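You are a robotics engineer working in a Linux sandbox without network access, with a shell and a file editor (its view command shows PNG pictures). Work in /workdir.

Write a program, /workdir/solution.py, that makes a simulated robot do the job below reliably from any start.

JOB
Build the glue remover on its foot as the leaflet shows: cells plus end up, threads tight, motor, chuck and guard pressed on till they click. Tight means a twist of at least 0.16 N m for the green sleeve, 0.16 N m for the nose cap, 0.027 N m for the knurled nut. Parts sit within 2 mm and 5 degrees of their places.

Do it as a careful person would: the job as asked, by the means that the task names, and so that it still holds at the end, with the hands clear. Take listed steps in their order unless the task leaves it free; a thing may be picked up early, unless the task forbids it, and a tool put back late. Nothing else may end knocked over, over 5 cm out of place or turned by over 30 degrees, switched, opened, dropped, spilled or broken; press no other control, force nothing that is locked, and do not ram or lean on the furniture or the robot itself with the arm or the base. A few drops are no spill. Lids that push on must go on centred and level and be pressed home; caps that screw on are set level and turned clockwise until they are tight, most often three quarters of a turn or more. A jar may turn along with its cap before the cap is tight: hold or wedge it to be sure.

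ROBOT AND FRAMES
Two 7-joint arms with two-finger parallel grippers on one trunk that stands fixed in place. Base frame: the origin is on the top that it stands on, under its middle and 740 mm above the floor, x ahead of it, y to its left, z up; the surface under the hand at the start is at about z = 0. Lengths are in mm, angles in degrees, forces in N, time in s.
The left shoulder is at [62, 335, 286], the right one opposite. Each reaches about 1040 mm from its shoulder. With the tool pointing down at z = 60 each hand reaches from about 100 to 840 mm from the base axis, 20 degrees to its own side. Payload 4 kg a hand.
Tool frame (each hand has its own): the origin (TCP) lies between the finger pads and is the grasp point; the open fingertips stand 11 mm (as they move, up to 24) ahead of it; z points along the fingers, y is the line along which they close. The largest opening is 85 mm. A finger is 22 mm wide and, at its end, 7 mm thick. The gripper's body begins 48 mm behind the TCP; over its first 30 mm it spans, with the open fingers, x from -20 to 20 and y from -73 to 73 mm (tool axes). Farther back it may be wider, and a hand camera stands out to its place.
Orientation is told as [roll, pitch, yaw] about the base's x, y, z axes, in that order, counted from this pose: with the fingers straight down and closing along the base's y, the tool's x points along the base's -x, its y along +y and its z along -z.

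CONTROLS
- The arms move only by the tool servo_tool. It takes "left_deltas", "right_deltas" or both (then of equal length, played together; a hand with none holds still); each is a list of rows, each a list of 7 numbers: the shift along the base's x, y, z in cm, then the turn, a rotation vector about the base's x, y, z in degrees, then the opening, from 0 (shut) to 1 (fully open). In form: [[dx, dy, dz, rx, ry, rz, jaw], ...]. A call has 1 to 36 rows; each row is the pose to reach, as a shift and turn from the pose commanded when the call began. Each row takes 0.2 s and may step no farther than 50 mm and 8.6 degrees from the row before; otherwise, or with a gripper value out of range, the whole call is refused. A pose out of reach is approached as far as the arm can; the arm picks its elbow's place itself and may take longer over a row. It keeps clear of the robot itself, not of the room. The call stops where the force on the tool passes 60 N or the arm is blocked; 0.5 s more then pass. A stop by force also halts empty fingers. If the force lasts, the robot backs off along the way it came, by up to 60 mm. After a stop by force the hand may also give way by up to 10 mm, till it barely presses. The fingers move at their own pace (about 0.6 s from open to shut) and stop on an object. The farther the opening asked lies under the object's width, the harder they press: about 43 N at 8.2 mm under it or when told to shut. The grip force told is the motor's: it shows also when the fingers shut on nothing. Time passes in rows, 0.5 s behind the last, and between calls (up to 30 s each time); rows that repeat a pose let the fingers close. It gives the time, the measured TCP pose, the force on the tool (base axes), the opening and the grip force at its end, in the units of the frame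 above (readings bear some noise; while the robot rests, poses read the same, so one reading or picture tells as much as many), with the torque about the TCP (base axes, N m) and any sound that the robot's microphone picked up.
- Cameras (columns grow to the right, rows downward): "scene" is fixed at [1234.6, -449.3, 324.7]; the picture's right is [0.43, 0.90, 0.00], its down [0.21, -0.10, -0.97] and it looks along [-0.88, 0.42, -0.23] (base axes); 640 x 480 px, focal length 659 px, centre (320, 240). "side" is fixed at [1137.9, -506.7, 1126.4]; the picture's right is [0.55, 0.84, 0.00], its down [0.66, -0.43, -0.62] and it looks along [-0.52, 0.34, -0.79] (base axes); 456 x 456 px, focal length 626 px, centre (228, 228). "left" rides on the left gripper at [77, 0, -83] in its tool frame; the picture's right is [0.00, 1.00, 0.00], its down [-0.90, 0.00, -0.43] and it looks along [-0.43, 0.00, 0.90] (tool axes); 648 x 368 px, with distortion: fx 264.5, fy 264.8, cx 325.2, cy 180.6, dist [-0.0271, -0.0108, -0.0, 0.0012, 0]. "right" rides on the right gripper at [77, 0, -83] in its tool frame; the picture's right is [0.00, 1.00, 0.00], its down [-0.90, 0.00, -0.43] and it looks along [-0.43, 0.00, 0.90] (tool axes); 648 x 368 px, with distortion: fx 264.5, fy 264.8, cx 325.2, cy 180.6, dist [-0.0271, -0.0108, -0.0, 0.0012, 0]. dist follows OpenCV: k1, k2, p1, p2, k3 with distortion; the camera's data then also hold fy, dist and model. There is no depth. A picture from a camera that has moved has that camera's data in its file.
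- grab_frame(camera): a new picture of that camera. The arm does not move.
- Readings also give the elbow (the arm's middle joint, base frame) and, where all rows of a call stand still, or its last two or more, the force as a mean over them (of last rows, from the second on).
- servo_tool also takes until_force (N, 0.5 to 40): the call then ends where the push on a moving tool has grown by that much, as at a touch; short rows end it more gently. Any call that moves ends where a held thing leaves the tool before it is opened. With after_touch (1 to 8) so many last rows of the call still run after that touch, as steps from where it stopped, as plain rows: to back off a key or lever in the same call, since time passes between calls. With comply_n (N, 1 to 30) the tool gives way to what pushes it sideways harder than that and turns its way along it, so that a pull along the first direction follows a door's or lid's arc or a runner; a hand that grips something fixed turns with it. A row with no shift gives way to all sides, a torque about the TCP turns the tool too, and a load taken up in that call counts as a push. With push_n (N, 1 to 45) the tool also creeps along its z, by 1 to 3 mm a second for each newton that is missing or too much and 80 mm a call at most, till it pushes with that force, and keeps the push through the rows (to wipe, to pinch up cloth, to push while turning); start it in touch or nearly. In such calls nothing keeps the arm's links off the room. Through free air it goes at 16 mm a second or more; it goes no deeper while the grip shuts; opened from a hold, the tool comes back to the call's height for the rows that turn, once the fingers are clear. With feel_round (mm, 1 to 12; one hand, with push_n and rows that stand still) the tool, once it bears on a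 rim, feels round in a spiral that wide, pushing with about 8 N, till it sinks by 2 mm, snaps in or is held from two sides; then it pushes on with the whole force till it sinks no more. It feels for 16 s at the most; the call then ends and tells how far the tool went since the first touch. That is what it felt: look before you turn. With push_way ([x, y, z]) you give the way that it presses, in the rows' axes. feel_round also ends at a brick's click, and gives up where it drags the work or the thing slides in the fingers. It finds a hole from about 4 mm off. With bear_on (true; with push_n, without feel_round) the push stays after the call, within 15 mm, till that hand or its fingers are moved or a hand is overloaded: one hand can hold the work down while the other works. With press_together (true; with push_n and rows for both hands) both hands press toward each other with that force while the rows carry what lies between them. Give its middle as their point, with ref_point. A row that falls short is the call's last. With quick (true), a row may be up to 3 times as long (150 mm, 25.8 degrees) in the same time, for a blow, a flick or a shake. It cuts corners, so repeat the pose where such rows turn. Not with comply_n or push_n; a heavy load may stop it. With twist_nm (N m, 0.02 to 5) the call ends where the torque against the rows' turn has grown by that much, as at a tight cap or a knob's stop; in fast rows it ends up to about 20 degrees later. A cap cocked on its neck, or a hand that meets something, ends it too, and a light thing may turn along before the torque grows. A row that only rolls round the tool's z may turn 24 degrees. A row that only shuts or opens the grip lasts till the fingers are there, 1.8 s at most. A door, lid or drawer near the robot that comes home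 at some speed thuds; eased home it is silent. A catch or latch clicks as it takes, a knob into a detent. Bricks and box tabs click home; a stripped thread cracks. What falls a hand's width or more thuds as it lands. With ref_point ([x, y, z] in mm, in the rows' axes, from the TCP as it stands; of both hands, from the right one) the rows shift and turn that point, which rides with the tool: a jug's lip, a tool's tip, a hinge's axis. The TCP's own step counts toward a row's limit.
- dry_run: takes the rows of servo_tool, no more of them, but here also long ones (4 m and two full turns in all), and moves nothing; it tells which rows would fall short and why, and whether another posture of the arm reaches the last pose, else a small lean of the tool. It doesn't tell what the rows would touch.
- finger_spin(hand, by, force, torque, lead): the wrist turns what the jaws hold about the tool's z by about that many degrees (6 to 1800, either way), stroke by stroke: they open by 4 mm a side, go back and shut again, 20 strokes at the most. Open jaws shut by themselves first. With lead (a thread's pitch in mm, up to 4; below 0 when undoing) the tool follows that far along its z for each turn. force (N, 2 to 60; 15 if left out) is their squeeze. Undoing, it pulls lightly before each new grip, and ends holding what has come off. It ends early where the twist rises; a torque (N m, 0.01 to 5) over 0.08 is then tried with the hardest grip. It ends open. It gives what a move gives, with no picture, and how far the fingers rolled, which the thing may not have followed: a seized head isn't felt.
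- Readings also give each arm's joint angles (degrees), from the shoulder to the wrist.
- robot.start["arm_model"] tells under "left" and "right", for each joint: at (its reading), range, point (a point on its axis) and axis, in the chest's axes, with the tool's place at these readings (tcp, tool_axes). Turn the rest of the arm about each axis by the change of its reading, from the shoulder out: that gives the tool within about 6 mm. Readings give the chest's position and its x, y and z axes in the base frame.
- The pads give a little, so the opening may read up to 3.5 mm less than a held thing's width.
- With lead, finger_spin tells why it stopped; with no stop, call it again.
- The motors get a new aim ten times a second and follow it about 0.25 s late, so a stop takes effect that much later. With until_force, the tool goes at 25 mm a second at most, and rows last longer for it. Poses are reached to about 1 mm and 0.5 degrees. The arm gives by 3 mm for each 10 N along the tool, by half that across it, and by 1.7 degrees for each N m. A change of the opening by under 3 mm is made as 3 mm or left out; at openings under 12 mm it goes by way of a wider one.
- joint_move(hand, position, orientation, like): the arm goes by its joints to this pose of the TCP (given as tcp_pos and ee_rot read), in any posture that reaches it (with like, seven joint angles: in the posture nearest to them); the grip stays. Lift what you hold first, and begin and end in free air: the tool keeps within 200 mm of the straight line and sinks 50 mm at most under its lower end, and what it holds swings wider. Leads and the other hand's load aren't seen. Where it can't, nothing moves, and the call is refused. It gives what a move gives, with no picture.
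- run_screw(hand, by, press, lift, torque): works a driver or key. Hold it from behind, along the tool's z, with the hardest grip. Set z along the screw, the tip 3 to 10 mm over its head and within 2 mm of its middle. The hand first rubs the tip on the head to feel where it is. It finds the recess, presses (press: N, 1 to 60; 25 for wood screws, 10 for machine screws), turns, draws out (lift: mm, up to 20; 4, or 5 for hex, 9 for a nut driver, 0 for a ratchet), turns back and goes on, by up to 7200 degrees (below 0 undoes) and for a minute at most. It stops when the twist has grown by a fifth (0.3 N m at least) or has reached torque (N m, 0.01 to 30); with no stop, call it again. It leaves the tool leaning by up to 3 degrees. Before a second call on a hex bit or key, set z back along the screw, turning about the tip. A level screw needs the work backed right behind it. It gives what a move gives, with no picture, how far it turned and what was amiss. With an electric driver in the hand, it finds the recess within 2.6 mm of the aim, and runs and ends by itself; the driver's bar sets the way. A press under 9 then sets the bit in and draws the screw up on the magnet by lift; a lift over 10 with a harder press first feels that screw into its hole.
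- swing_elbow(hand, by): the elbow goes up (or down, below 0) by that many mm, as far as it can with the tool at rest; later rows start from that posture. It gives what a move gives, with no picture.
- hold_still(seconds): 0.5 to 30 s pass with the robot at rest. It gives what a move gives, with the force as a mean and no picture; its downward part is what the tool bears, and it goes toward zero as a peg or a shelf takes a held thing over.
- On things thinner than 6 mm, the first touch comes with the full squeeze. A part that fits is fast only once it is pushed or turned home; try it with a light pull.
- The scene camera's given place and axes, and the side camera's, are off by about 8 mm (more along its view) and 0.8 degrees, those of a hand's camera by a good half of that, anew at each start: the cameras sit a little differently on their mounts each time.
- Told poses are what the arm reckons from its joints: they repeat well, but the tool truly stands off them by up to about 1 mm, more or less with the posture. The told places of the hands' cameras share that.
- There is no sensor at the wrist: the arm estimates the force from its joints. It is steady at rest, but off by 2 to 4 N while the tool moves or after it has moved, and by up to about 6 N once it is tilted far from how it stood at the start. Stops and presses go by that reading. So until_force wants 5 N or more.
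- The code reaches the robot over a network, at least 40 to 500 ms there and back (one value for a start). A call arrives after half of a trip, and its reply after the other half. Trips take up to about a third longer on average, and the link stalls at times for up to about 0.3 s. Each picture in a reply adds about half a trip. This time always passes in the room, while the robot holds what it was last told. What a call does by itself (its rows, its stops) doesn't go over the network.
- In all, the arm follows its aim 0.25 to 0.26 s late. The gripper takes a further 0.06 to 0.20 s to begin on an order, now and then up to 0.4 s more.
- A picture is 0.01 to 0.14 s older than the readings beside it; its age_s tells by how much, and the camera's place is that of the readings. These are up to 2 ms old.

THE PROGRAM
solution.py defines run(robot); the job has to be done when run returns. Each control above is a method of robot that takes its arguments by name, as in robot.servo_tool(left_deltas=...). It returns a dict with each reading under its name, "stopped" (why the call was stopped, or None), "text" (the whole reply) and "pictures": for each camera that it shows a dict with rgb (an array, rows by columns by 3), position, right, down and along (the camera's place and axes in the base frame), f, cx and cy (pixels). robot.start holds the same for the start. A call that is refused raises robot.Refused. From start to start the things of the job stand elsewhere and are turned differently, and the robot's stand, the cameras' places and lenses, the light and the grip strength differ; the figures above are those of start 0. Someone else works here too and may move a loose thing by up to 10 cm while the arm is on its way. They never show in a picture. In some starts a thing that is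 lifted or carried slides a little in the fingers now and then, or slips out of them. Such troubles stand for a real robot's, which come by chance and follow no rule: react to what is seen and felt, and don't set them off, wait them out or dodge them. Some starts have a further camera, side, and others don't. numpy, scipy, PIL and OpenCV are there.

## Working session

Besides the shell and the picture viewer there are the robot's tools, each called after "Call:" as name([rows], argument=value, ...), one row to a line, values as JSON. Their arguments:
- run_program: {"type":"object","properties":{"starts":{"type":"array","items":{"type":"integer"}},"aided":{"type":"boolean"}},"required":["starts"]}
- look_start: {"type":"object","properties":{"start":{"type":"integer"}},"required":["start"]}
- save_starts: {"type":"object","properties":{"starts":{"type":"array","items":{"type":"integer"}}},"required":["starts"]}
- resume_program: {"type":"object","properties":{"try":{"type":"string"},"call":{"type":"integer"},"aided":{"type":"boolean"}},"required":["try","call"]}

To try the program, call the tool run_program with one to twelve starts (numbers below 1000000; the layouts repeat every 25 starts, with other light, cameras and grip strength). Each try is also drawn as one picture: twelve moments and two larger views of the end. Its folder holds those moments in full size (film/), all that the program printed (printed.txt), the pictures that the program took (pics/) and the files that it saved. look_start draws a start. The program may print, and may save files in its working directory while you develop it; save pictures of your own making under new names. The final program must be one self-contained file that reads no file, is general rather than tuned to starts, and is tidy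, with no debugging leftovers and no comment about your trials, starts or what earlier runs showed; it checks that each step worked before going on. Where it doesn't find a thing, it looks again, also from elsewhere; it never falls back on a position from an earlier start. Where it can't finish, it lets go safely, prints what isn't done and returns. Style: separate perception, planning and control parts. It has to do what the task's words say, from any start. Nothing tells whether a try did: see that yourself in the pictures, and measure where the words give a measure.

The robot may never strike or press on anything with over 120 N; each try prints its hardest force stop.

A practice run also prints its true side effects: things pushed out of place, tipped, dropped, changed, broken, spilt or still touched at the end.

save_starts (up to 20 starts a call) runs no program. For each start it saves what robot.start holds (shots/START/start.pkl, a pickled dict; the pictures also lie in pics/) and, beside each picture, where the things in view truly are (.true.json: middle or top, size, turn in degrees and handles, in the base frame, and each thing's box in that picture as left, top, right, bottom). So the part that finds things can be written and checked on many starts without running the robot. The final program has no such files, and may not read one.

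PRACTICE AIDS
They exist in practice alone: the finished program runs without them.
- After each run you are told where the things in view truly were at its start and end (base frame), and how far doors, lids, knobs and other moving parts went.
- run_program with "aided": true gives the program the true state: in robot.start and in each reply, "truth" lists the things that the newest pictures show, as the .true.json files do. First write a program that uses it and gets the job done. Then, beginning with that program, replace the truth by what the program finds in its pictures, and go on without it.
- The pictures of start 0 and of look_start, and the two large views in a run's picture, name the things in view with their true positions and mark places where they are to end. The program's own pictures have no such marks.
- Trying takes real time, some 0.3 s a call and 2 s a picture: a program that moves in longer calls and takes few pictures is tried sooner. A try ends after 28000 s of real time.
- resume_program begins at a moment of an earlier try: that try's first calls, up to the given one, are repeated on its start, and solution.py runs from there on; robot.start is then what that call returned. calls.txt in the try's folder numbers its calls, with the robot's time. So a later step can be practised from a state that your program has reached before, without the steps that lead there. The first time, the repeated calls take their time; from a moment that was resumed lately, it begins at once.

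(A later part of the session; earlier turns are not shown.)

```bash
cd /workdir && cat src/80_looking.py src/90_job.py
```

```text
# ======================================================================================
# Control: both arms, getting about and looking
# ======================================================================================

class Crew:
    """The two arms. One works at a time, while the other is parked."""

    SURVEY = [(-280, -130), (0, -130), (280, -130), (280, 110), (0, 110), (-280, 110)]
    OUTSKIRTS = [(x, y) for x in (-520, -330, -110, 110, 330, 520) for y in (-260, -30, 200)]

    def __init__(self, robot):
        self.arms = {side: Arm(robot, side) for side in ("left", "right")}
        views = [self.arms[name].view_of(picture) if name in self.arms else View(picture)
                 for name, picture in robot.start["pictures"].items()]
        self.scene = Scene(*self._spot_foot(views), [arm.chain.shoulder for arm in self.arms.values()])
        self.parking = {arm: parking_posture(arm.chain, self.scene.walls()) for arm in self.arms.values()}
        self.arm = self.main = max(self.arms.values(), key=self._elbow_room)

    def _spot_foot(self, views):
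        """Search these views for the foot, and more from above if need be. Gives all views and its pose."""
        grid, more = plan_grid(Pose(), (100, -450), (900, 450)), self._look_round()
        fits = [search_foot(view, grid) for view in views]
        while max(score for score, _ in fits) < 0.48 and (view := next(more, None)):
            views.append(view)
            fits.append(search_foot(view, grid))
        score, foot = max(fits, key=lambda fit: fit[0])
        if score < 0.35:
            raise Setback("the foot is not in sight")
        return views, foot

    def _look_round(self):
        """Pictures to all sides from the raised hands."""
        for arm in self.arms.values():
            arm.move(arm.aim.shifted(Z * max(420 - arm.aim.p[2], 0)))
            for roll in np.sign(arm.q[6]) * np.array([135, 45, -45, -135]):
                arm.joint_move(np.r_[arm.q[:6], roll])
                yield arm.look()

    def _elbow_room(self, arm):
        normal, offset = self.scene.walls()[0]
        shoulder = arm.chain.shoulder
        return min(offset - normal @ shoulder, 400) - abs(norm((self.scene.foot.p - shoulder)[:2]) - 470)

    def other(self, arm):
        return self.arms["left" if arm.side == "right" else "right"]

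    # ---- getting about

    def obstacles(self, arm, but=None, parked=True):
        other = self.other(arm)
        points = [pose(shape.points) for shape, pose in self.scene.things(but)]
        if not self.scene.loose and self.scene.block is None:
            points.append(plan_grid(self.scene.foot, (-400, -300), (400, 300))[::8, ::8].reshape(-1, 3) + Z * 50)
        return Obstacles(arm.chain, self.scene.walls(), balls_of(other.chain, self.parking[other] if parked else other.q),
                         np.vstack(points))

    def workers(self, but=None):
        """Both arms as the planner needs them; a change of arms costs extra."""
        return [Worker(arm.side, self.obstacles(arm, but), arm.q, 1.5 * (arm is not self.main) + 0.5 * (arm is not self.arm))
                for arm in (self.main, self.other(self.main))]

    def rise(self, load=None):
        """Lift the hand straight up until it is clear of the things."""
        arm, obstacles = self.arm, self.obstacles(self.arm)
        for _ in range(6):
            if obstacles.arm_gap(arm.q, load=load)[0] >= min(5.0, obstacles.arm_gap(arm.q, with_hand=False)[0]):
                break
            arm.move(arm.aim.shifted(Z * 35), step=12)

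    def go(self, postures, load=None):
        """Move to the first of these postures that there is a way to."""
        self.rise(load)
        obstacles = self.obstacles(self.arm, parked=False)
        for q in postures[:5]:
            route = obstacles.route(self.arm.q, q, load)
            if route is not None:
                return self.arm.follow(route)
        raise Setback("the %s arm finds no way there" % self.arm.side)

    def park(self, arm):
        if np.abs(arm.q - self.parking[arm])[:6].max() > 8:
            working, self.arm = self.arm, arm
            self.go([np.r_[self.parking[arm][:6], arm.q[6].clip(-120, 120)]])
            self.arm = working

    def use(self, side):
        """Make this the working arm, and give it."""
        arm = self.arms[side]
        self.park(self.other(arm))
        self.arm = arm
        if arm.foot is None:
            self.calibrate(arm)
        self.scene.rebase(arm.foot)
        return arm

    # ---- looking

    def view_options(self, arm, target, distance, slant, earlier=(), but=None, along=None):
        """Ranked postures for a clear view of the target, unlike the earlier ones, best along a line."""
        options = []
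        for stretch in (1.0, 1.25, 1.6):
            poses, directions = viewpoints(arm.camera, target, distance * stretch)
            costs = np.abs(np.degrees(np.arccos(-directions[:, 2].clip(-1, 1))) - slant) / 30 + 3 * (stretch - 1)
            for view in earlier:
                before = unit(target - view.camera.p)
                costs += 3 * np.maximum(0, 1 - norm(directions - before) / 0.75)
                if but is not None and but.radius < 3 and along is None:
                    costs += 2.5 * np.abs(unit(directions[:, :2]) @ unit(before[:2]))
            if along is not None:
                costs += 2 * np.maximum(0, 0.5 - np.abs(directions @ along))
            sight = target - directions[:, None] * np.linspace(12, distance, 30)[:, None]
            for shape, pose in self.scene.things(but):
                costs += 4 * shape.contains(pose.local(sight)).any(1)
            options += rated_postures(self.obstacles(arm), arm.q, poses, costs)
            if options and min(cost for cost, _ in options) < 2.5:
                break
        return sorted(options, key=lambda option: option[0])

    def observe(self, *aim, **details):
        """A picture as view_options describes it, by the working arm if that can get a good one."""
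        options = self.view_options(self.arm, *aim, **details)
        if self.arm.foot is not None and (not options or options[0][0] > 4):
            other = self.other(self.arm)
            others = self.view_options(other, *aim, **details)
            if others and (not options or others[0][0] + (0.5 if other is self.main else 2.5) < options[0][0]):
                self.use(other.side)
                options = self.view_options(self.arm, *aim, **details)
        if self.arm.opening < 60:
            self.rise()
            self.arm.grip(Arm.OPEN)
        self.go([q for _, q in options])
        return self.arm.look()

    def calibrate(self, arm):
        """Learn how the camera sits on the hand and where the foot is, from the foot's screws."""
        scene, views, sightings = self.scene, [], []
        for count, (distance, slant) in enumerate([(300, 0), (185, 25), (185, 25), (185, 25), (185, 42), (185, 25)] * 2):
            view = self.observe(scene.foot(Z * 32), distance, slant, views[1:][-2:])
            views.append(view)
            tower = scene.tower()[1:]
            score, seen = fit_foot_freely(view, scene.foot, tower)
            if score < 0.4:
                continue
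            sightings += [(view, index, pixel) for index, pixel in screw_pixels(view, seen, tower)]
            if len(sightings) >= 3:
                arm.mount, foot, miss = solve_mount(sightings, scene.foot)
                view.camera = view.told @ arm.mount
                if self.other(arm).foot is None:
                    scene.foot = foot
                if count >= 5 and len(sightings) >= 18 and miss < 0.6:
                    arm.foot = foot
                    return
        raise Setback("the %s camera could not be checked against the foot" % arm.side)

    def overviews(self, places, distance, slant):
        """Pictures of these places on the table, as far as the arms can get them."""
        view = None
        for place in places:
            try:
                again = view is not None and norm((view.at_height(view.centre, 0) - place)[:2]) < 60
                view = self.observe(place * [1, 1, 0], distance, 25 if again else slant, [view] * again)
                yield place, view
            except Setback as setback:
                print("No picture of one place:", setback)

    def survey(self):
        """Look over the whole table."""
        scene = self.scene
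        views = [view for _, view in self.overviews([scene.foot([x, y, 0]) for x, y in self.SURVEY], 330, 0)]
        score, leaflet = search_leaflet(views, scene.foot)
        if score > 0.7:
            scene.leaflet = leaflet
        scene.update(views, scene.whole_grid())

    def examine(self, part):
        """Look closely at a loose part, until its pose is sure. Tells whether it was there."""
        scene, views = self.scene, []
        for _ in range(7):
            believed = scene.loose[part]
            target, along = believed(part.shape.middle), believed.axis if lies(believed) else None
            views.append(self.observe(target, 165, 25 if along is None and len(views) < 2 else 42, views, part, along))
            if len(views) < 2:
                continue
            scene.forget(part)
            if not scene.on_tower(part, believed):
                scene.search(part, views, scene.grid_round(target, 70), believed, scene.SURE)
            score, pose, lead = scene.identify(part, views, scene.loose.pop(part, believed))
            if score > scene.SURE or score > scene.LIKELY and len(views) < 4:
                scene.loose[part] = pose
                if score > scene.SURE and (lead > 0.06 or len(views) >= 4):
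                    scene.update(views, scene.grid_round(target, 150))
                    scene.sharpen_round(part, views)
                    return part in scene.loose
            else:
                scene.rule_out(part, believed)
                if scene.search(part, views[-1:], scene.grid_round(target, 150)) < scene.SURE:
                    break
                views = views[-1:]
        scene.forget(part)
        return False

    def find(self, part):
        """Find a loose part and take its exact pose; search the table if it isn't where it was."""
        scene = self.scene
        last = scene.loose[part].p if part in scene.loose else scene.last_seen.get(part, scene.foot([0, -200, 0]))
        if part in scene.loose and self.examine(part):
            return
        if self._spot(part, [last, last], 300, 0, 0.12):
            return
        if norm((last - scene.foot.p)[:2]) < 120:
            scene.loose[part] = scene.seat(part, part.heights.lodged + 6)
            if self.examine(part):
                return
        for places, distance, slant in ((self.SURVEY, 300, 0), (self.OUTSKIRTS, 230, 25)):
            places = sorted((scene.foot([x, y, 0]) for x, y in places), key=lambda p: norm(p - last))
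            if self._spot(part, places, distance, slant, scene.LIKELY):
                return
        scene.ruled_out.clear()
        raise Setback("the %s is nowhere to be seen" % part.name)

    def _spot(self, part, places, distance, slant, least):
        """Search pictures of these places for a part, and examine what looks like it. Tells whether it was found."""
        scene = self.scene
        for place, view in self.overviews(places, distance, slant):
            grid = scene.grid_round(place, distance)
            scene.update([view], grid)
            for _ in range(2):
                if (part in scene.loose or scene.search(part, [view], grid, least=least) > least) and self.examine(part):
                    return True
        return False

    def inspect(self, part):
        """Measure a part on the tower from two sides, and forget it if it isn't there."""
        scene, views, heights = self.scene, [], part.heights
        for _ in range(4):
            target = scene.built[part](Z * max(part.height - 15, part.height / 2))
            view = self.observe(target, 150 + part.shape.reach, 42, views, part)
            view.camera = view.camera.shifted(-scene.misplacement(view, part, [(part.shape, scene.built[part])]))
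            views.append(view)
            if len(views) >= 2:
                highest = heights.caught if len(views) == 2 else heights.entry
                score, pose = scene.measure(part, views, np.arange(heights.seat, highest + 3, 2.5))
                if score > (0.1 if part.radius < 3 else 0.25):
                    upside_down = part.shape is CELL and plus_end_lead(views, pose, scene.tower(part)) < -0.2
                    scene.built[part] = part.reversed(pose) if upside_down else pose
                    return True
        scene.forget(part)
        return False
# ======================================================================================
# The job
# ======================================================================================

class Job:
    """Builds the parts in their order, and checks each before going on."""

    SETBACKS_IN_A_ROW, SETBACKS_IN_ALL = 10, 50
    TOWER_ROOM = 92.0
    STACK = PARTS[2:6]

    def __init__(self, robot):
        self.robot, self.done, self.setbacks, self.in_doubt = robot, [], 0, False
        self.crew = Crew(robot)
        self.scene, self.fitter = self.crew.scene, Fitter(self.crew)

    def attempt(self, step, *arguments):
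        """Repeat a step until it passes without a setback."""
        for _ in range(min(self.SETBACKS_IN_A_ROW, self.SETBACKS_IN_ALL - self.setbacks)):
            try:
                return step(*arguments)
            except (Setback, self.robot.Refused) as setback:
                print("Setback:", setback)
                self.setbacks, self.in_doubt = self.setbacks + 1, True
                self.fitter.recover()
        raise Setback("too many setbacks")

    def work(self):
        self.attempt(self.crew.use, self.crew.main.side)
        self.attempt(self.crew.survey)
        self.attempt(self.clear_round_foot)
        while len(self.done) < len(PARTS):
            self.attempt(self.build_next)

    def build_next(self):
        if self.in_doubt:
            self.review()
        part = PARTS[len(self.done)]
        if part not in self.scene.built:
            self.place(part)
            if not self.lodged(part):
                raise Setback("the %s doesn't sit right" % part.name)
        if isinstance(part.fastening, Click):
            self.click_home(part)
        elif isinstance(part.fastening, Thread):
            self.screw_tight(part)
        self.done.append(part)

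    # ---- moving parts

    def clear_round_foot(self):
        """Move late parts away from the foot, where the growing tower would keep the hand from them."""
        def crowds(part):
            return part in self.scene.loose and not part.stand \
                and norm((self.scene.loose[part](part.shape.middle) - self.scene.foot.p)[:2]) < self.TOWER_ROOM

        for part in PARTS[PARTS.index(NAMED["motor"]):]:
            if crowds(part) and self.crew.examine(part) and crowds(part):
                self.move_aside(part)

    def move_aside(self, part):
        carry = plan_set_down(self.scene, part, self.crew.workers(part))
        if carry is not None:
            self.fitter.take(part, carry)
            self.fitter.set_down(carry.goal, carry.over, carry.opening[1])
        return carry is not None

    def place(self, part):
        """Bring a part to its seat, by way of handier spots if need be."""
        for detours in range(6):
            self.crew.find(part)
            carry, to_seat = plan_toward_seat(self.scene, part, self.crew.workers(part), detours == 0 and not part.stand)
            if carry is None:
                self.make_room(part)
                continue
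            self.fitter.take(part, carry)
            if to_seat:
                return self.fitter.insert()
            self.fitter.set_down(carry.goal, carry.over, carry.opening[1])
        raise Setback("the %s can't be brought to its seat" % part.name)

    def make_room(self, part):
        """Move the nearest loose neighbour of a part away."""
        centre = self.scene.loose[part](part.shape.middle)
        gaps = {other: norm(pose(other.shape.points) - centre).min() - part.shape.reach
                for other, pose in self.scene.loose.items() if other is not part and not other.stand}
        for other in sorted(gaps, key=gaps.get):
            if gaps[other] < 40 and self.crew.examine(other) and self.move_aside(other):
                return
        raise Setback("there is no way to take hold of the %s" % part.name)

    # ---- checking and fastening

    def sits(self, part, highest):
        """Look whether a built part is level and centred, and no higher than this."""
        if part not in self.scene.built or not self.crew.inspect(part):
            return False
        pose, seat = self.scene.built[part], self.scene.foot @ Pose([part.offset, 0, highest])
        return pose.p[2] < seat.p[2] and norm((pose.p - seat.p)[:2]) < (3.2 if part.radius < 3 else 2.2) \
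            and slope_of(pose) < 4.5

    def lodged(self, part):
        heights = part.heights
        return self.sits(part, heights.caught + 0.7 if part.fastening else heights.seat + (3.0 if part.radius < 3 else 1.5))

    def fixed(self, part):
        """Whether a part has clicked in or is on its thread, so that it must not be pulled at."""
        return part in self.fitter.clicked or self.fitter.turned[part] > 0

    def click_home(self, part):
        pressed = 0.0 if part in self.fitter.clicked else self.fitter.click(part)
        margin = 2.5 if part in self.fitter.clicked else 1.0 if pressed > 45 else 0.0
        if not self.sits(part, part.heights.seat + margin):
            raise Setback("the %s hasn't clicked home" % part.name)

    def screw_tight(self, part):
        tight = self.fitter.screw(part)
        run_down = self.fitter.turned[part] > 750
        if tight and self.sits(part, part.heights.seat + (2.6 if run_down else 1.0)):
            return
        if tight and not run_down and part in self.scene.built:
            self.fitter.unscrew(part)
        raise Setback("the %s isn't screwed down tight" % part.name)

    def review(self):
        """After a setback: check the tower from the top down, and take off what doesn't sit right."""
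        scene, part = self.scene, PARTS[len(self.done)]
        at_tower = part not in scene.loose and norm((scene.last_seen.get(part, np.zeros(3)) - scene.foot.p)[:2]) < 45
        if part in scene.built or at_tower or self.fixed(part):
            if self.verify(part):
                self.in_doubt = False
                return
        elif part in scene.loose and scene.on_tower(part, scene.loose[part]):
            self.take_off(part)
        while self.done and self.exposed(self.done[-1]) and not self.verify(self.done[-1]):
            pass
        self.in_doubt = False

    def exposed(self, part):
        """Whether a part on top of the tower could have been knocked off its seat."""
        return part.fastening is None or part in self.STACK

    def verify(self, part):
        """Whether the topmost part sits right, or can be made to. If not, it is taken off the tower."""
        scene = self.scene
        for squared in (False, True):
            scene.built.setdefault(part, scene.seat(part, part.heights.lodged))
            if self.lodged(part):
                return True
            if squared or part not in self.STACK or not (part in self.done or part in scene.built):
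                break
            scene.built.setdefault(part, scene.seat(part, part.heights.lodged))
            self.fitter.square_up()
        if self.fixed(part):
            raise Setback("the %s is fastened but out of line" % part.name)
        if part in self.done:
            self.done.remove(part)
        if part in scene.built:
            scene.loose[part] = scene.built.pop(part)
        self.take_off(part)
        return False

    def take_off(self, part):
        self.crew.find(part)
        if self.scene.on_tower(part, self.scene.loose[part]) and not self.move_aside(part):
            raise Setback("the %s can't be taken off the tower" % part.name)

    def stand_clear(self):
        self.fitter.recover()
        self.crew.arm.grip(Arm.OPEN)
        self.crew.park(self.crew.arm)


def run(robot):
    job = None
    try:
        job = Job(robot)
        job.work()
    except (Setback, robot.Refused) as setback:
        print("Giving up:", setback)
    if job is not None:
        try:
            job.stand_clear()
        except (Setback, robot.Refused) as setback:
            print("The arm could not be parked:", setback)
    left = PARTS[len(job.done) if job else 0:]
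    print("Not built: " + ", ".join(part.name for part in left) if left else "The glue remover is built.")
```

```bash
cd /workdir && cat src/85_handling.py; cat tools/b.sh tools/build.py; ls tools exp runs
```

```text
# ======================================================================================
# Control: taking, placing and fastening parts
# ======================================================================================

class Fitter:
    """Handles one part at a time with the crew's working arm."""

    def __init__(self, crew):
        self.crew, self.scene = crew, crew.scene
        self.part = self.held = self.carry = self.origin = None
        self.clicked, self.turned = set(), dict.fromkeys(PARTS, 0.0)

    @property
    def arm(self):
        return self.crew.arm

    @property
    def load(self):
        return np.r_[self.held(self.part.shape.middle), self.part.shape.reach]

    def _grips(self, width):
        return max(width - 4.0, 1.0) < self.arm.width < width + 2.0

    def _approach(self, tool):
        """Move down to a pose in free air."""
        stopped = self.arm.move(tool, step=5, until_force=9)
        if stopped and norm(self.arm.pose.p - tool.p) > 3:
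            raise Setback("the hand was stopped on its way down: %s" % stopped)

    def take(self, part, carry):
        """Pick a part up as planned, and learn how it sits in the fingers."""
        arm, scene = self.crew.use(carry.side), self.scene
        self.crew.go([carry.above])
        arm.grip(carry.opening[0])
        pose = scene.loose[part]
        others = scene.near(pose.p, part)
        self._approach((pose @ carry.grasp).shifted(Z * 22))
        view, wobble = arm.look(), 1.0 * (part.stand is not None)
        freedom = [0.15 if part.radius < 3 else 1.0, 1.2, 0.2, wobble, 0, 1.0 * lies(pose)]
        pose = refine([view], part.shape, pose, freedom, level_axes(view.tool), others)
        if rating([view], part.shape, pose, others) < (0.05 if part.radius < 3 else 0.17):
            raise Setback("the %s is no longer where it was" % part.name)
        tool = pose @ carry.grasp
        if carry.opening[0] < carry.width + 10:
            arm.move(tool.shifted(Z * 18))
            arm.align(np.zeros(3), tool.p)
            tool = arm.aim.shifted(Z * (tool.p - arm.pose.p)[2])
        if carry.by_touch:
            arm.move(tool.shifted(Z * 4), step=3, until_force=7)
            if not arm.sink(8, 0.8, 5) or arm.pose.p[2] > tool.p[2] + 3.5:
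                raise Setback("the fingertips didn't come to rest beside the %s" % part.name)
            pose = pose.shifted(Z * (arm.pose.p[2] - fingertip(arm.width) + fingertip(carry.width) - tool.p[2]))
        elif arm.move(tool, step=3, until_force=7):
            if arm.pose.p[2] > tool.p[2] + 2.0:
                raise Setback("the fingers met something above the %s" % part.name)
            arm.move(arm.aim.shifted(Z * 0.7))
        width = arm.grip(0)
        if not self._grips(carry.width):
            arm.grip(carry.opening[0])
            raise Setback("the fingers shut to %.1f mm on the %s" % (width, part.name))
        self.part, self.carry, self.origin = part, carry, pose
        self.held = fit_gripped(arm.look(), part, pose, others)
        scene.forget(part)
        scene.ruled_out.clear()
        arm.move(arm.aim.shifted(Z * 8), step=2)
        arm.move(arm.aim.shifted(Z * (arm.chain.pose(carry.above).p - arm.aim.p)[2]), step=12)
        self._check_hold()

    def _check_hold(self, view=None):
        """Make sure that the part is still in the fingers, and with a picture, where."""
        if self.arm.said("left the tool"):
            self.arm.grip(0)
        if not self._grips(self.carry.width):
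            part, self.part = self.part, None
            self.scene.last_seen[part] = self.arm.pose(self.held(part.shape.middle))
            raise Setback("the %s slipped out of the fingers" % part.name)
        if view is not None:
            self.held = fit_held(view, self.part, self.held)

    def _let_go(self, opening):
        part, self.part = self.part, None
        self.arm.grip(opening)
        self.arm.move(self.arm.aim.shifted(Z * 30), step=6)
        return part

    def set_down(self, pose, over, opening):
        """Put the held part down at a pose, coming from the posture over."""
        arm, part = self.arm, self.part
        self.crew.go([over], self.load)
        self._check_hold(arm.look())
        self._approach((pose @ self.held.inv()).shifted(Z * 5))
        arm.sink(13, 1.0, 5)
        self._check_hold()
        placed = pose.shifted((arm.pose(self.held.p) - pose.p) * [1, 1, 0])
        self._let_go(opening)
        self.scene.loose[part] = placed

    def insert(self):
        """Bring the held part to its seat, feel it in and let go."""
        arm, scene, part, carry, heights = self.arm, self.scene, self.part, self.carry, self.part.heights
        turned = upright((0, 0, 0), carry.goal.yaw - scene.seat(part, 0).yaw)
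        top = scene.tower_top()
        self.crew.go([carry.over], self.load)
        arm.snapped = False
        for _ in range(4):
            self._check_hold()
            arm.move(scene.seat(part, top + 22) @ turned @ self.held.inv(), step=8, rest=1)
            view = arm.look()
            self._check_hold(view)
            error = scene.misplacement(view, others=[(part.shape, view.tool @ self.held)])
            seat = (scene.seat(part, heights.lodged) @ turned).shifted(error)
            if self.crew.obstacles(arm).hand_gap([seat.shifted(Z * 2 - error) @ self.held.inv()],
                                                 hand_boxes(carry.width, carry.width)) <= 0:
                raise Setback("the %s has slid too far in the fingers" % part.name)
            self._approach(seat.shifted(Z * (top + 4 - heights.lodged)) @ self.held.inv())
            if self._feel_in(seat):
                self._let_go(carry.opening[1])
                self._listen(part)
                scene.built[part] = scene.seat(part, heights.lodged) @ turned
                return
        raise Setback("the %s doesn't go in" % part.name)

    def _feel_in(self, seat):
        """Lower the held part along its seat's axis, past whatever it catches on. Tells whether it got in."""
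        arm, part, heights = self.arm, self.part, self.part.heights

        def height():
            self._check_hold()
            return arm.pose(self.held.p)[2] - seat.p[2] + heights.lodged

        if height() > heights.entry + 7:
            arm.align(self.held.p, seat.p)
            arm.sink(height() - heights.entry - 3, 4.0, 6)
        arm.align(self.held.p, seat.p)
        rest_force = arm.force[2]
        for _ in range(6):
            arm.sink(height() - heights.seat + 3, 1.0 if height() < heights.seat + 22 else 2.0, 6)
            touched = height()
            arm.push(rest_force + 8)
            if part.keyed and height() > max(heights.caught, touched - 1.5):
                about = arm.pose(self.held.p)
                arm.push(rest_force + 7, [arm.aim.turned(turn(Z * angle), about) for angle in (2, 4, 2, 0, -2, -4, -2, 0, 0)])
            if height() > max(heights.caught, touched - 1.5):
                arm.push(rest_force + 9, feel_round=2.5)
            if height() < heights.caught:
                return True
            if height() > touched - 1.5:
                break
        arm.move(arm.aim.shifted(Z * (self.scene.tower_top() + 8 - height())), step=3)
        return False

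    def recover(self):
        """After a setback: put back what the hand holds, and clear the hand."""
        if self.part is not None:
            try:
                self._check_hold()
                self.set_down(self.origin, self.carry.above, self.carry.opening[0])
            except Setback as setback:
                print("While putting a part back:", setback)
        if self.part is not None:
            self.arm.sink(400, 5.0, 6)
            self.scene.last_seen[self._let_go(self.carry.opening[0])] = self.arm.pose.p
        self.crew.rise()

    def _stand_at(self, poses, opening, elbow_room):
        """Bring the hand down to just over one of these upright poses at the tower. Gives that pose."""
        scene = self.scene
        choice = plan_stand(poses, scene.tower_top() + 55 - poses[0].p[2], self.crew.workers(), elbow_room)
        if choice is None:
            raise Setback("no arm reaches the tower from above")
        side, index, posture = choice
        on_foot = scene.foot.inv() @ poses[index]
        arm = self.crew.use(side)
        self.crew.go([posture])
        arm.grip(opening)
        tool = (scene.foot @ on_foot).shifted(scene.misplacement(arm.look()))
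        self._approach(tool.shifted(Z * 5))
        arm.align(np.zeros(3), tool.p)
        return tool

    def _stand_over(self, part, tips, width, opening, elbow_room):
        """Bring the upright hand to a built part, the fingertips at a height on it. Gives the tool's pose there."""
        p = self.scene.built[part](Z * tips) + Z * fingertip(width)
        return self._stand_at([Pose(p, turn(Z * yaw) @ TOOL_DOWN) for yaw in range(0, 360, 30)], opening, elbow_room)

    def click(self, part):
        """Press on a built part with the fingertips, ever harder, until it snaps in. Gives the last force."""
        height, opening = part.fastening
        tool = self._stand_over(part, height, opening, opening, 40)
        arm, path = self.arm, []
        arm.snapped, rest_force = False, arm.force[2]
        if not arm.sink(12, 1.0, 5) and not arm.snapped:
            raise Setback("the fingertips didn't meet the %s" % part.name)
        while not arm.snapped and arm.force[2] - rest_force < 50 and len(path) < 24:
            path.append(arm.aim)
            if arm.play([arm.aim.shifted((tool.p - arm.pose.p) * [0.7, 0.7, 0] - Z * 2.0)] * 3):
                break
        pressed = arm.force[2] - rest_force
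        arm.play(path[::-2] + [tool.shifted(Z * lift) for lift in (4, 15, 30)])
        self._listen(part)
        return pressed

    def _listen(self, part):
        if self.arm.snapped and isinstance(part.fastening, Click):
            self.clicked.add(part)

    def screw(self, part):
        """Run a built part down its thread and tighten it. Tells whether the torque was reached."""
        thread = part.fastening
        tool = self._stand_over(part, thread.tips, 2 * part.radius, 2 * part.radius + 12, 90)
        arm, stops = self.arm, 0
        arm.sink(arm.pose.p[2] - tool.p[2], 2.0, 8)
        for _ in range(6):
            rolled, tight = arm.spin(540, thread)
            self.turned[part] += rolled
            stops = stops + 1 if tight else 0
            if stops == 2:
                break
        arm.move(arm.aim.shifted(Z * 30), step=6)
        return stops == 2

    def unscrew(self, part):
        """Back a part off a thread on which it has jammed, and set it level on the thread's start."""
        thread = part.fastening
        tool = self._stand_over(part, thread.tips, 2 * part.radius, 2 * part.radius + 12, 90)
        arm = self.arm
        arm.sink(arm.pose.p[2] - tool.p[2], 2.0, 8)
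        arm.spin(-min(self.turned[part] + 120, 1200), thread._replace(torque=3 * thread.torque))
        self.turned[part] = 0.0
        arm.grip(0)
        arm.push(arm.force[2] + 6)
        arm.grip(2 * part.radius + 12)
        arm.move(arm.aim.shifted(Z * 30), step=6)

    def square_up(self):
        """Centre the loose stack on the cells between the fingers, from two sides, and press it down."""
        scene, width = self.scene, 2 * NAMED["contact bridge"].radius
        p = scene.foot(Z * (max(51.0, scene.tower_top() - 62) + fingertip(width)))
        for yaws in ((0, 180), (90, 270)):
            tool = self._stand_at([Pose(p, turn(Z * (scene.foot.yaw + yaw)) @ TOOL_DOWN) for yaw in yaws], Arm.OPEN, 40)
            arm = self.arm
            arm.move(tool, step=3, until_force=8)
            for opening in (64, 52, 0):
                arm.grip(opening)
            about = arm.aim.p
            arm.push(arm.force[2] + 7, [arm.aim.turned(turn(Z * angle), about) for angle in (0, 3, 0, -3, 0, 0, 0)])
            arm.grip(width + 14)
            arm.move(arm.aim.shifted(Z * 30), step=6)
#!/bin/sh
# dev build; with args RUN PARTINDEX [UNTIL] [NTH]: embeds the state saved there and prints the call to resume from
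cd /workdir
if [ -n "$1" ]; then python3 - "$@" <<'PY'
import sys,pickle;sys.path.insert(0,'tools')
from rl import rundir
d=rundir(sys.argv[1]);f=open(d+'/states.pkl','rb');S=[]
while True:
    try:S.append(pickle.load(f))
    except EOFError:break
n,k,s=[e for e in S if e[1]==int(sys.argv[2])][int(sys.argv[4]) if len(sys.argv)>4 else 0]
open('/tmp/resume.py','w').write('RESUME=%r\n'%((n,s,int(sys.argv[3]) if len(sys.argv)>3 else 12),));print(d,'call',n)
PY
python3 tools/build.py /tmp/resume.py exp/log.py exp/trace.py $EXP
else python3 tools/build.py exp/log.py exp/trace.py $EXP; fi
import sys,glob
# build.py [extra files...]: src + extras -> solution.py
def source(extra=()): return '\n\n\n'.join(open(f).read().strip('\n') for f in sorted(glob.glob('/workdir/src/*.py'))+list(extra))+'\n'
if __name__=='__main__':
    s=source(sys.argv[1:]);compile(s,'solution.py','exec');open('/workdir/solution.py','w').write(s);print(len(s.split('\n')),'lines')
exp:
base.py
d1.py
e1.py
e10.py
e11.py
e12.py
e13.py
e14.py
e15.py
e16.py
e2.py
e3.py
e4.py
e5.py
e6.py
e7.py
e8.py
e9.py
f1.py
f2.py
kin.py
log.py
trace.py
x.py

runs:
003_start0
004_start0
005_start0
006_start0
007_start0
008_start0
009_start0
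010_start0
011_start0
012_start0
013_start0
014_start0
015_start0
016_start0
017_start0
018_start0
019_start0
020_start0
021_start0
022_start0
023_start0
024_start0
025_start0
026_start0
027_start0
028_start0
029_start17
029_start3
030_start0
030_start12
030_start13
030_start15
030_start18
030_start2
030_start20
030_start24
030_start5
030_start6
030_start7
030_start9
031_start0
031_start2
031_start7
032_start1
032_start10
032_start11
032_start12
032_start13
032_start14
032_start3
032_start4
032_start5
032_start6
032_start8
032_start9
033_start1
034_start15
034_start16
034_start18
034_start19
034_start21
034_start23

tools:
b.sh
build.py
dev.py
dims.py
drops.py
ed.py
feet.json
held.py
lay.py
mont.py
names.py
odd.py
p1.py
pics.py
rect.py
rl.py
t.sh
```

```bash
cd /workdir && cat exp/log.py exp/trace.py tools/t.sh tools/dev.py tools/drops.py tools/pics.py tools/rl.py; tools/b.sh; python3 tools/names.py
```

```text
class Logged:
    def __init__(s,robot):
        s._r=robot;s.start=robot.start;s.Refused=robot.Refused;s._n=0;s._clock=0.
        s._f=open('log.pkl','wb');s._dump('start',{},robot.start,0)
    def _dump(s,name,kw,o,dt):
        import pickle
        o=dict(o);o['pictures']={c:{**p,'rgb':cv2.imencode('.png',p['rgb'])[1]} for c,p in o.get('pictures',{}).items()}
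        pickle.dump((s._n,name,kw,o,dt),s._f);s._f.flush()
    def __getattr__(s,name):
        fn=getattr(s._r,name)
        def call(**kw):
            import time
            t=time.time();s._n+=1;o=s.last=fn(**kw);s._clock=o.get('clock',s._clock);s._dump(name,kw,o,time.time()-t);return o
        return call
import time as _time, pickle as _pickle, traceback as _tb, builtins as _b, base64 as _b64
RESUME = globals().get('RESUME')
_T = {'f': None, 'depth': 0, 'robot': None}
def _fmt(a):
    if isinstance(a, Part): return a.name
    if isinstance(a, Pose): return '%r/ax%s/y%.1f' % (a, np.round(a.axis, 3).tolist(), a.yaw)
    if isinstance(a, Carry): return 'Carry(%.2f %s w%.1f open%s grasp%s goal%s above%s over%s)' % (a.cost, a.side, a.width, np.round(a.opening,1).tolist(), _fmt(a.grasp), _fmt(a.goal), np.round(a.above).astype(int).tolist(), np.round(a.over).astype(int).tolist())
    if isinstance(a, (float, np.floating)): return '%.2f' % a
    if isinstance(a, np.ndarray): return str(np.round(a, 2).tolist()) if a.size < 9 else 'arr%s' % (a.shape,)
    if isinstance(a, tuple) and len(a) < 5 and not isinstance(a, Worker): return '(' + ', '.join(map(_fmt, a)) + ')'
    if isinstance(a, (list, tuple)): return '[%d]' % len(a)
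    if isinstance(a, (str, int, bool, np.bool_, np.integer)) or a is None: return str(a)
    if isinstance(a, Arm): return a.side
    return ''
def _note(*a):
    r = _T['robot']
    _T['f'].write('%4d %6.0f %s%s\n' % (r._n, r._clock, '  ' * _T['depth'], ' '.join(map(str, a)))); _T['f'].flush()
def print(*a):
    _note('PRINT', *a); _b.print('[%d]' % _T['robot']._n, *a)
def _trace(owner, name, enter=True, after=None):
    fn = owner[name] if isinstance(owner, dict) else getattr(owner, name)
    def w(*a, **k):
        head = '%s(%s)' % (name, ', '.join(filter(None, [_fmt(x) for x in a] + ['%s=%s' % (n, _fmt(x)) for n, x in k.items()])))
        if enter: _note('>', head)
        _T['depth'] += 1; t = _time.process_time()
        try: o = fn(*a, **k)
        finally: _T['depth'] -= 1
        t = _time.process_time() - t
        extra = after(a, o) if after else ''
        if not enter or o is not None or extra: _note('<' if enter else '=', name if enter else head, '->', _fmt(o), extra, '[%.1fs]' % t if t > 1.5 else '')
        return o
    if isinstance(owner, dict): owner[name] = w
    else: setattr(owner, name, w)
def _arm(a, o):
    m = a[0]; return 'tcp%r F%s w%.1f %s' % (m.pose, np.round(m.force, 1).tolist(), m.width, m.reply.get('heard') or '')
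def _loose(a, o):
    s = a[0].scene; return '\n' + '\n'.join('              %s %s' % (p.name, _fmt(q)) for p, q in s.loose.items()) + '\n              block %s leaflet %s' % (_fmt(s.block), _fmt(s.leaflet))
for n in ('build_next', 'clear_round_foot', 'move_aside', 'place', 'make_room', 'stand_clear', 'review', 'verify', 'take_off', 'sits'): _trace(Job, n)
for n in ('set_down', 'insert', '_feel_in', 'recover', '_stand_over', 'click', 'screw', 'unscrew', 'square_up'): _trace(Fitter, n)
_trace(Fitter, 'take', after=lambda a, o: 'held ' + _fmt(a[0].held) + ' planned ' + _fmt(a[2].grasp.inv()))
_trace(Crew, 'calibrate', after=lambda a, o: 'mount %s %s foot %s' % (a[1].mount, _fmt(rotvec(a[1].mount.R)), _fmt(a[1].foot)))
_trace(Crew, 'survey', after=_loose)
_trace(Crew, 'examine', after=lambda a, o: _fmt(a[0].scene.loose.get(a[1])))
_trace(Crew, 'inspect', after=lambda a, o: _fmt(a[0].scene.foot.inv() @ a[0].scene.built[a[1]]) if o else '')
_trace(Crew, 'find')
for n in ('identify', 'misplacement', 'measure', 'rule_out'): _trace(Scene, n, False)
_trace(Scene, 'search', False, lambda a, o: _fmt(a[0].loose.get(a[1])))
for n in ('play', 'spin', 'joint_move'): _trace(Arm, n, False, _arm)
_trace(Arm, 'look', False)
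for n in ('plan_toward_seat', 'plan_stand', 'fit_gripped', 'fit_held', 'fit_foot_freely'): _trace(globals(), n, False)
def _pack(x):
    if isinstance(x, Pose): return ('#pose', x.p.tolist(), x.R.tolist())
    if isinstance(x, Part): return ('#part', x.name)
    if isinstance(x, Shape): return ('#shape', next(k for k, v in globals().items() if v is x))
    if isinstance(x, np.ndarray): return ('#arr', x.tolist(), str(x.dtype))
    if isinstance(x, dict): return ('#dict', [(_pack(k), _pack(v)) for k, v in x.items()])
    if isinstance(x, (list, tuple, set)): return ('#' + type(x).__name__, [_pack(v) for v in x])
    return x.item() if isinstance(x, np.generic) else x
def _unpack(x):
    if not isinstance(x, tuple): return x
    k = x[0]
    if k == '#pose': return Pose(x[1], x[2])
    if k == '#part': return NAMED[x[1]]
    if k == '#shape': return globals()[x[1]]
    if k == '#arr': return np.array(x[1], x[2])
    if k == '#dict': return {_unpack(a): _unpack(b) for a, b in x[1]}
    return {'#list': list, '#tuple': tuple, '#set': set}[k](_unpack(v) for v in x[1])
def _state(job):
    c = job.crew
    return _pack({'scene': vars(job.scene), 'done': job.done, 'more': (job.in_doubt, job.fitter.clicked, job.fitter.turned), 'main': c.main.side, 'arm': c.arm.side,
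                  'arms': {s: {k: v for k, v in vars(a).items() if k not in ('robot', 'chain', 'reply')} for s, a in c.arms.items()},
                  'parking': {a.side: q for a, q in c.parking.items()},
                  'start': {k: _T['robot'].start[k] for k in ('arm_model', 'chest position', 'chest axes')}})
def _restore(robot, state):
    s = _unpack(state); job = Job.__new__(Job); c = Crew.__new__(Crew); c.scene = Scene.__new__(Scene); vars(c.scene).update(s['scene'])
    if robot is not None and hasattr(robot, '_r'): robot.start = {**robot.start, **s['start']}
    c.arms = {}
    for side, v in s['arms'].items():
        a = c.arms[side] = Arm.__new__(Arm); vars(a).update(v); a.robot = robot; a.chain = Chain(s['start'], side)
    c.parking = {c.arms[k]: q for k, q in s['parking'].items()}; c.main, c.arm = c.arms[s['main']], c.arms[s['arm']]
    job.robot, job.done, job.crew, job.scene, job.fitter = robot, s['done'], c, c.scene, Fitter(c)
    job.setbacks = 0; job.in_doubt, job.fitter.clicked, job.fitter.turned = s.get('more', (False, set(), job.fitter.turned))
    return job
_build_next = Job.build_next
def _saving(job):
    with open('states.pkl', 'ab') as f: _pickle.dump((_T['robot']._n, len(job.done), _state(job)), f)
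    _note('=====', PARTS[len(job.done)].name)
    return _build_next(job)
Job.build_next = _saving
_run = run
def run(robot):
    global Job
    robot = _T['robot'] = Logged(robot); _T['f'] = open('trace.txt', 'w')
    if RESUME:
        robot._n = RESUME[0]; job = _restore(robot, RESUME[1]); cls = Job
        with open('states.pkl', 'ab') as f: _pickle.dump((robot._n, len(job.done), RESUME[1]), f)
        def work():
            while len(job.done) < RESUME[2]: job.attempt(job.build_next)
        job.work = (lambda: experiment(job)) if 'experiment' in globals() else work; Job = lambda robot: job
    try: _run(robot)
    except Exception:
        _note(_tb.format_exc()); _b.print(_tb.format_exc()[-900:])
    _b.print('clock %.0f calls %d cpu %.0f' % (robot._clock, robot._n, _time.process_time()))
#!/bin/sh
# t.sh RUN_START FROM TO [all]: compact trace
f=$(ls -d /workdir/runs/$(printf %03d ${1%_*})_start${1#*_})/trace.txt
awk -v a=${2:-0} -v b=${3:-99999} '$1+0>=a && $1+0<=b' $f | { if [ -z "$4" ]; then grep -v -e '= joint_move.*None tcp' -e '= look' -e '> find' -e '> examine' -e '> inspect' -e '> place' -e '> build_next' -e '= misplacement'; else cat; fi; } | sed -E 's/stopped in row ([0-9]+) \([a-z]+ hand\): the force on the tool changed.*tool got/TOUCH\1/; s/ -> None//; s/, None//; s/ +/ /g; s/ax\[-?0.0, -?0.0, 1.0\]/up/g; s/, /,/g; s/(right|left),//; s/until_force/uf/; s/,push_way=\[3\]//; s/,arr\([0-9,]*\)//; s/(plan_toward_seat\([^)]*\)) -> .*, ?(True|False)\)/\1 \2/' | cut -c1-${W:-210}
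import sys,time;sys.path.insert(0,'/workdir/tools')
from rl import *
import build
open('/tmp/devsrc.py','w').write(build.source())
exec(compile(build.source(),'/tmp/devsrc.py','exec'))
M0=Pose([0.52,5.79,4.9],turn([-0.21,0.13,-0.13]))
def tool_of(o,h): return Pose(o[h+'_tcp_pos'],Rotation.from_euler('xyz',o[h+'_ee_rot'],degrees=True).as_matrix()@TOOL_DOWN)
def views_of(n,h='right',mount=M0):
    V=[];last=None
    for k,name,kw,o,dt in load(n):
        if h+'_tcp_pos' in o: last=o
        if k and h in o['pictures']:
            v=View(o['pictures'][h],mount,tool_of(last,h),last[h+'_grip_width']);v.call=k;v.truth=o.get('truth');V.append(v)
    return V
def draw(v,items,centre=None,half=None,px=380,gam=.75,label='',others=()):
    if centre is None: centre=items[0][1](items[0][0].middle)
    half=half or items[0][0].reach*1.25
    c=v.project(np.array(centre,float));s=px/2/(half*v.scale(centre))
    A=np.array([[s,0,px/2-s*c[0]],[0,s,px/2-s*c[1]]])
    im=cv2.warpAffine(v.rgb,A,(px,px),flags=cv2.INTER_CUBIC);im=(255*(im.clip(0,255)/255)**gam).astype(np.uint8)[...,::-1].copy()
    for sh,po in items:
        _,u,n,w=outline_in(v,sh,po,others)
        for a in u@A[:,:2].T+A[:,2]: cv2.circle(im,(int(a[0]*16),int(a[1]*16)),14,(0,0,255),-1,cv2.LINE_AA,4)
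    cv2.putText(im,label,(3,14),0,.45,(0,255,255),1);return im
def save(ims,cols,f='/workdir/v/a.png'):
    ims=list(ims)
    while len(ims)%cols: ims.append(ims[0]*0)
    cv2.imwrite(f,np.vstack([np.hstack(ims[i:i+cols]) for i in range(0,len(ims),cols)]))
def lie(shape,c,yaw):
    R=turn(Z*yaw)@turn(Y*90);return Pose(np.array(c,float)-R@shape.middle,R)
SH={'purple cell':'CELL','contact bridge':'BRIDGE','round board':'BOARD','motor cup':'CUP','steel rod':'ROD','silver motor':'MOTOR','green sleeve':'SLEEVE','nose cap':'CAP','brass chuck':'CHUCK','knurled nut':'NUT','rod guard':'GUARD','parts block':'BLOCK'}
def true_pose(t):
    s=globals()[SH[t['name']]]
    if t['tilt']>45: return s,lie(s,t['centre'],t['yaw']-(90 if t['name']=='rod guard' else 0))
    return s,upright([*t['centre'][:2],t['foot_top_z'][0]],t['yaw'])
def start_of(i):
    import pickle;return pickle.load(open(f'/workdir/shots/{i}/start.pkl','rb'))
def start_views(s):
    return {c:View(p,None,*((tool_of(s,c),85.) if c in('left','right') else ())) for c,p in s['pictures'].items()}
def all_views(n,mounts={}):
    """hand views of a run, with .call .truth .side"""
    L=load(n);s=L[0][3];V=[];last={h:s for h in('left','right')}
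    mat={h:mat_tint(s['pictures'][h]['rgb']) for h in last};cam={h:tool_of(s,h).inv()@View(s['pictures'][h]).told for h in last}
    for k,name,kw,o,dt in L[1:]:
        for h in last:
            if h+'_tcp_pos' in o: last[h]=o
            if h in o['pictures']:
                v=View(o['pictures'][h],mounts.get(h),None,last[h][h+'_grip_width'],mat[h]);v.tool=v.told@cam[h].inv();v.call=k;v.truth=o.get('truth');v.side=h;V.append(v)
    return V
def data(n):
    import pickle
    tags,m,leaf=pickle.load(open(rundir(n)+'/meta.pkl','rb'));tags=dict(tags);V=all_views(n,{h:Pose(*m[h][:2]) for h in m})
    for v in V: v.tag=tags.get(v.call,'cal')
    return V,Pose(*next(m[h][2] for h in m if m[h][2])),Pose(*leaf)
DATA=['29_3','29_17']+['30_%d'%i for i in(0,2,5,6,7,9,12,13,15,18,20)]
NM=dict(zip(['purple cell','purple cell','contact bridge','round board','motor cup','silver motor','green sleeve','nose cap','brass chuck','steel rod','knurled nut','rod guard'],PARTS))
def tpose(t):
    if t['name']=='parts block': return BLOCK,upright([*t['centre'][:2],0],t['yaw'])
    p=NM[t['name']];side=45<t['tilt']<135;z=t['centre'][2]-p.radius if side else t['foot_top_z'][0]
    z=0 if z<2 else PLATE_TOP if 12<z<15 else z
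    return p.shape,p.resting(SIDE if side else UP if t['tilt']<90 else DOWN,[*t['centre'][:2],z],t['yaw']-90*(t['name']=='rod guard' and side))
def remount(n):
    import pickle,json,os
    f=rundir(n)+'/meta.pkl';tags,m,leaf=pickle.load(open(f,'rb'));V=[v for v in all_views(n) if v.call not in dict(tags)]
    for h in m:
        if not m[h][2]: continue
        F=Pose(*m[h][2]);S=[]
        for v in V:
            if v.side==h: v.camera=v.told@Pose(*m[h][:2]);r,q=settle([v],FOOT,F,[4,4,4,1,1,1]);S+=[(v,*e) for e in screw_pixels(v,q)]
        a,b,e=solve_mount(S,F);print(n,h,len(S),a,rotvec(a.R),b,round(e,2));m[h]=(a.p,a.R,(b.p,b.R))
    pickle.dump((tags,m,leaf),open(f,'wb'))
def scene_of(F,Lf):
    S=Scene.__new__(Scene);S.foot,S.leaflet,S.block,S.loose,S.built,S.ruled_out,S.last_seen=F,Lf,None,{},{},[],{};S.posts=[(POST,Pose(p)) for p in([0,0,0],[60,330,0],[60,-330,0])];return S
exec(open('/workdir/exp/trace.py').read().split('def _pack')[1].join(['def _pack','']).split('_build_next =')[0])
def states(n):
    import pickle
    f=open(rundir(n)+'/states.pkl','rb');S=[]
    while True:
        try:S.append(pickle.load(f))
        except EOFError:return S
def job_at(n,call=1e9):
    """the saved job state at the last part start before this call"""
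    return _restore(None,[s for s in states(n) if s[0]<=call][-1][2])
def run_views(n):
    A=job_at(n).crew.arms;V={}
    for k,name,kw,o,dt in load(n):
        for h,a in A.items():
            if h+'_grip_width' in o: a.width=o[h+'_grip_width']
            if name=='grab_frame' and h in o['pictures']: v=V[k]=a.view_of(o['pictures'][h]);v.call,v.truth,v.side=k,o.get('truth'),h
    return V
def truth(v,name): return [t for t in v.truth or [] if name in t['name']]
# drops.py RUN...: slips out of the fingers, and slides (truth of the held part in the tool frame between pictures)
import sys;sys.path.insert(0,'/workdir/tools')
from rl import *
from scipy.spatial.transform import Rotation
import os
runs=[f'{a}_{d.split("start")[1]}' for a in sys.argv[1:] if '_' not in a for d in sorted(glob.glob(f'/workdir/runs/{int(a):03d}_*'))]+[a for a in sys.argv[1:] if '_' in a]
def tool(o,h): return np.array(o[h+'_tcp_pos']),Rotation.from_euler('xyz',o[h+'_ee_rot'],degrees=True).as_matrix()@np.diag([-1.,1,-1])
for n in runs:
    L=load(n,False);t0=None;prev=None;ref=None;N=0;F=[];h='right'
    for i,(k,name,kw,o,dt) in enumerate(L):
        if name=='grab_frame' and t0 and o.get('truth'):
            p,R=tool(prev,h);t=min(o['truth'],key=lambda t:np.linalg.norm((t['centre']-p)@R-[0,0,15]));c=(t['centre']-p)@R
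            if ref is not None and ref[0]==t['name'] and np.linalg.norm(c-ref[1])>2.0: print('  ',n,k,'SLIDE',t['name'],ref[1].round(1),'->',c.round(1),'tilt',ref[2],t['tilt'],'down in tool',ref[3].round(1),(-R[2]).round(1))
            ref=t['name'],c,t['tilt'],-R[2]
        if k==0 or 'left_tcp_pos' not in o: continue
        h=kw.get('hand') or ('left' if 'left_deltas' in kw else 'right')
        held=o[h+'_gripper_force']>8 and o[h+'_grip_width']>1
        if held and t0 is None: t0=o['clock'];N+=1;ref=None
        if held: F.append(o[h+'_gripper_force'])
        if t0 and ('left the tool' in str(o['stopped']) or o[h+'_grip_width']<1):
            nxt=next((t for e in L[i:] if e[1]=='grab_frame' for t in e[3].get('truth') or [] if ref and t['name']==ref[0]),None)
            print('  ',n,k,'DROP',ref and ref[0],'carry',N,name,'%.1f s'%(o['clock']-t0),'at',o[h+'_tcp_pos'],o.get('heard'),'->',nxt and (nxt['centre'],nxt['tilt']))
        if not held: t0=None
        prev=o
    print(n,'carries',N,'grip',np.median(F) if F else None)
# pics.py RUN cols scale calls...: montage of the pictures of these calls (nearest later picture)
import sys;sys.path.insert(0,'/workdir/tools')
from rl import *
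L=[e for e in load(sys.argv[1]) if e[3]['pictures'] and e[0]];cols=int(sys.argv[2]);s=float(sys.argv[3]);ims=[]
for c in sys.argv[4:]:
    e=next(e for e in L if e[0]>=int(c));im=cv2.resize(next(iter(e[3]['pictures'].values()))['rgb'][...,::-1],(int(648*s),int(368*s)),interpolation=cv2.INTER_CUBIC)
    im=(255*(im/255)**.8).astype(np.uint8);cv2.putText(im,str(e[0]),(3,16),0,.55,(0,0,255),2);ims.append(im)
while len(ims)%cols: ims.append(ims[0]*0)
cv2.imwrite('/workdir/v/a.png',np.vstack([np.hstack(ims[i:i+cols]) for i in range(0,len(ims),cols)]))
import pickle,cv2,glob,numpy as np
np.set_printoptions(precision=2,suppress=True,linewidth=170)
def rundir(n):
    a,*b=str(n).split('_');return sorted(glob.glob(f'/workdir/runs/{int(a):03d}_'+(f'start{b[0]}' if b else '*')))[0]
def load(n,pics=True):
    out=[]
    with open(rundir(n)+'/log.pkl','rb') as f:
        while True:
            try: e=pickle.load(f)
            except Exception: break
            if pics:
                for p in e[3].get('pictures',{}).values(): p['rgb']=cv2.imdecode(p['rgb'],1)
            out.append(e)
    return out
2658 lines
undefined experiment lambda 2653
```

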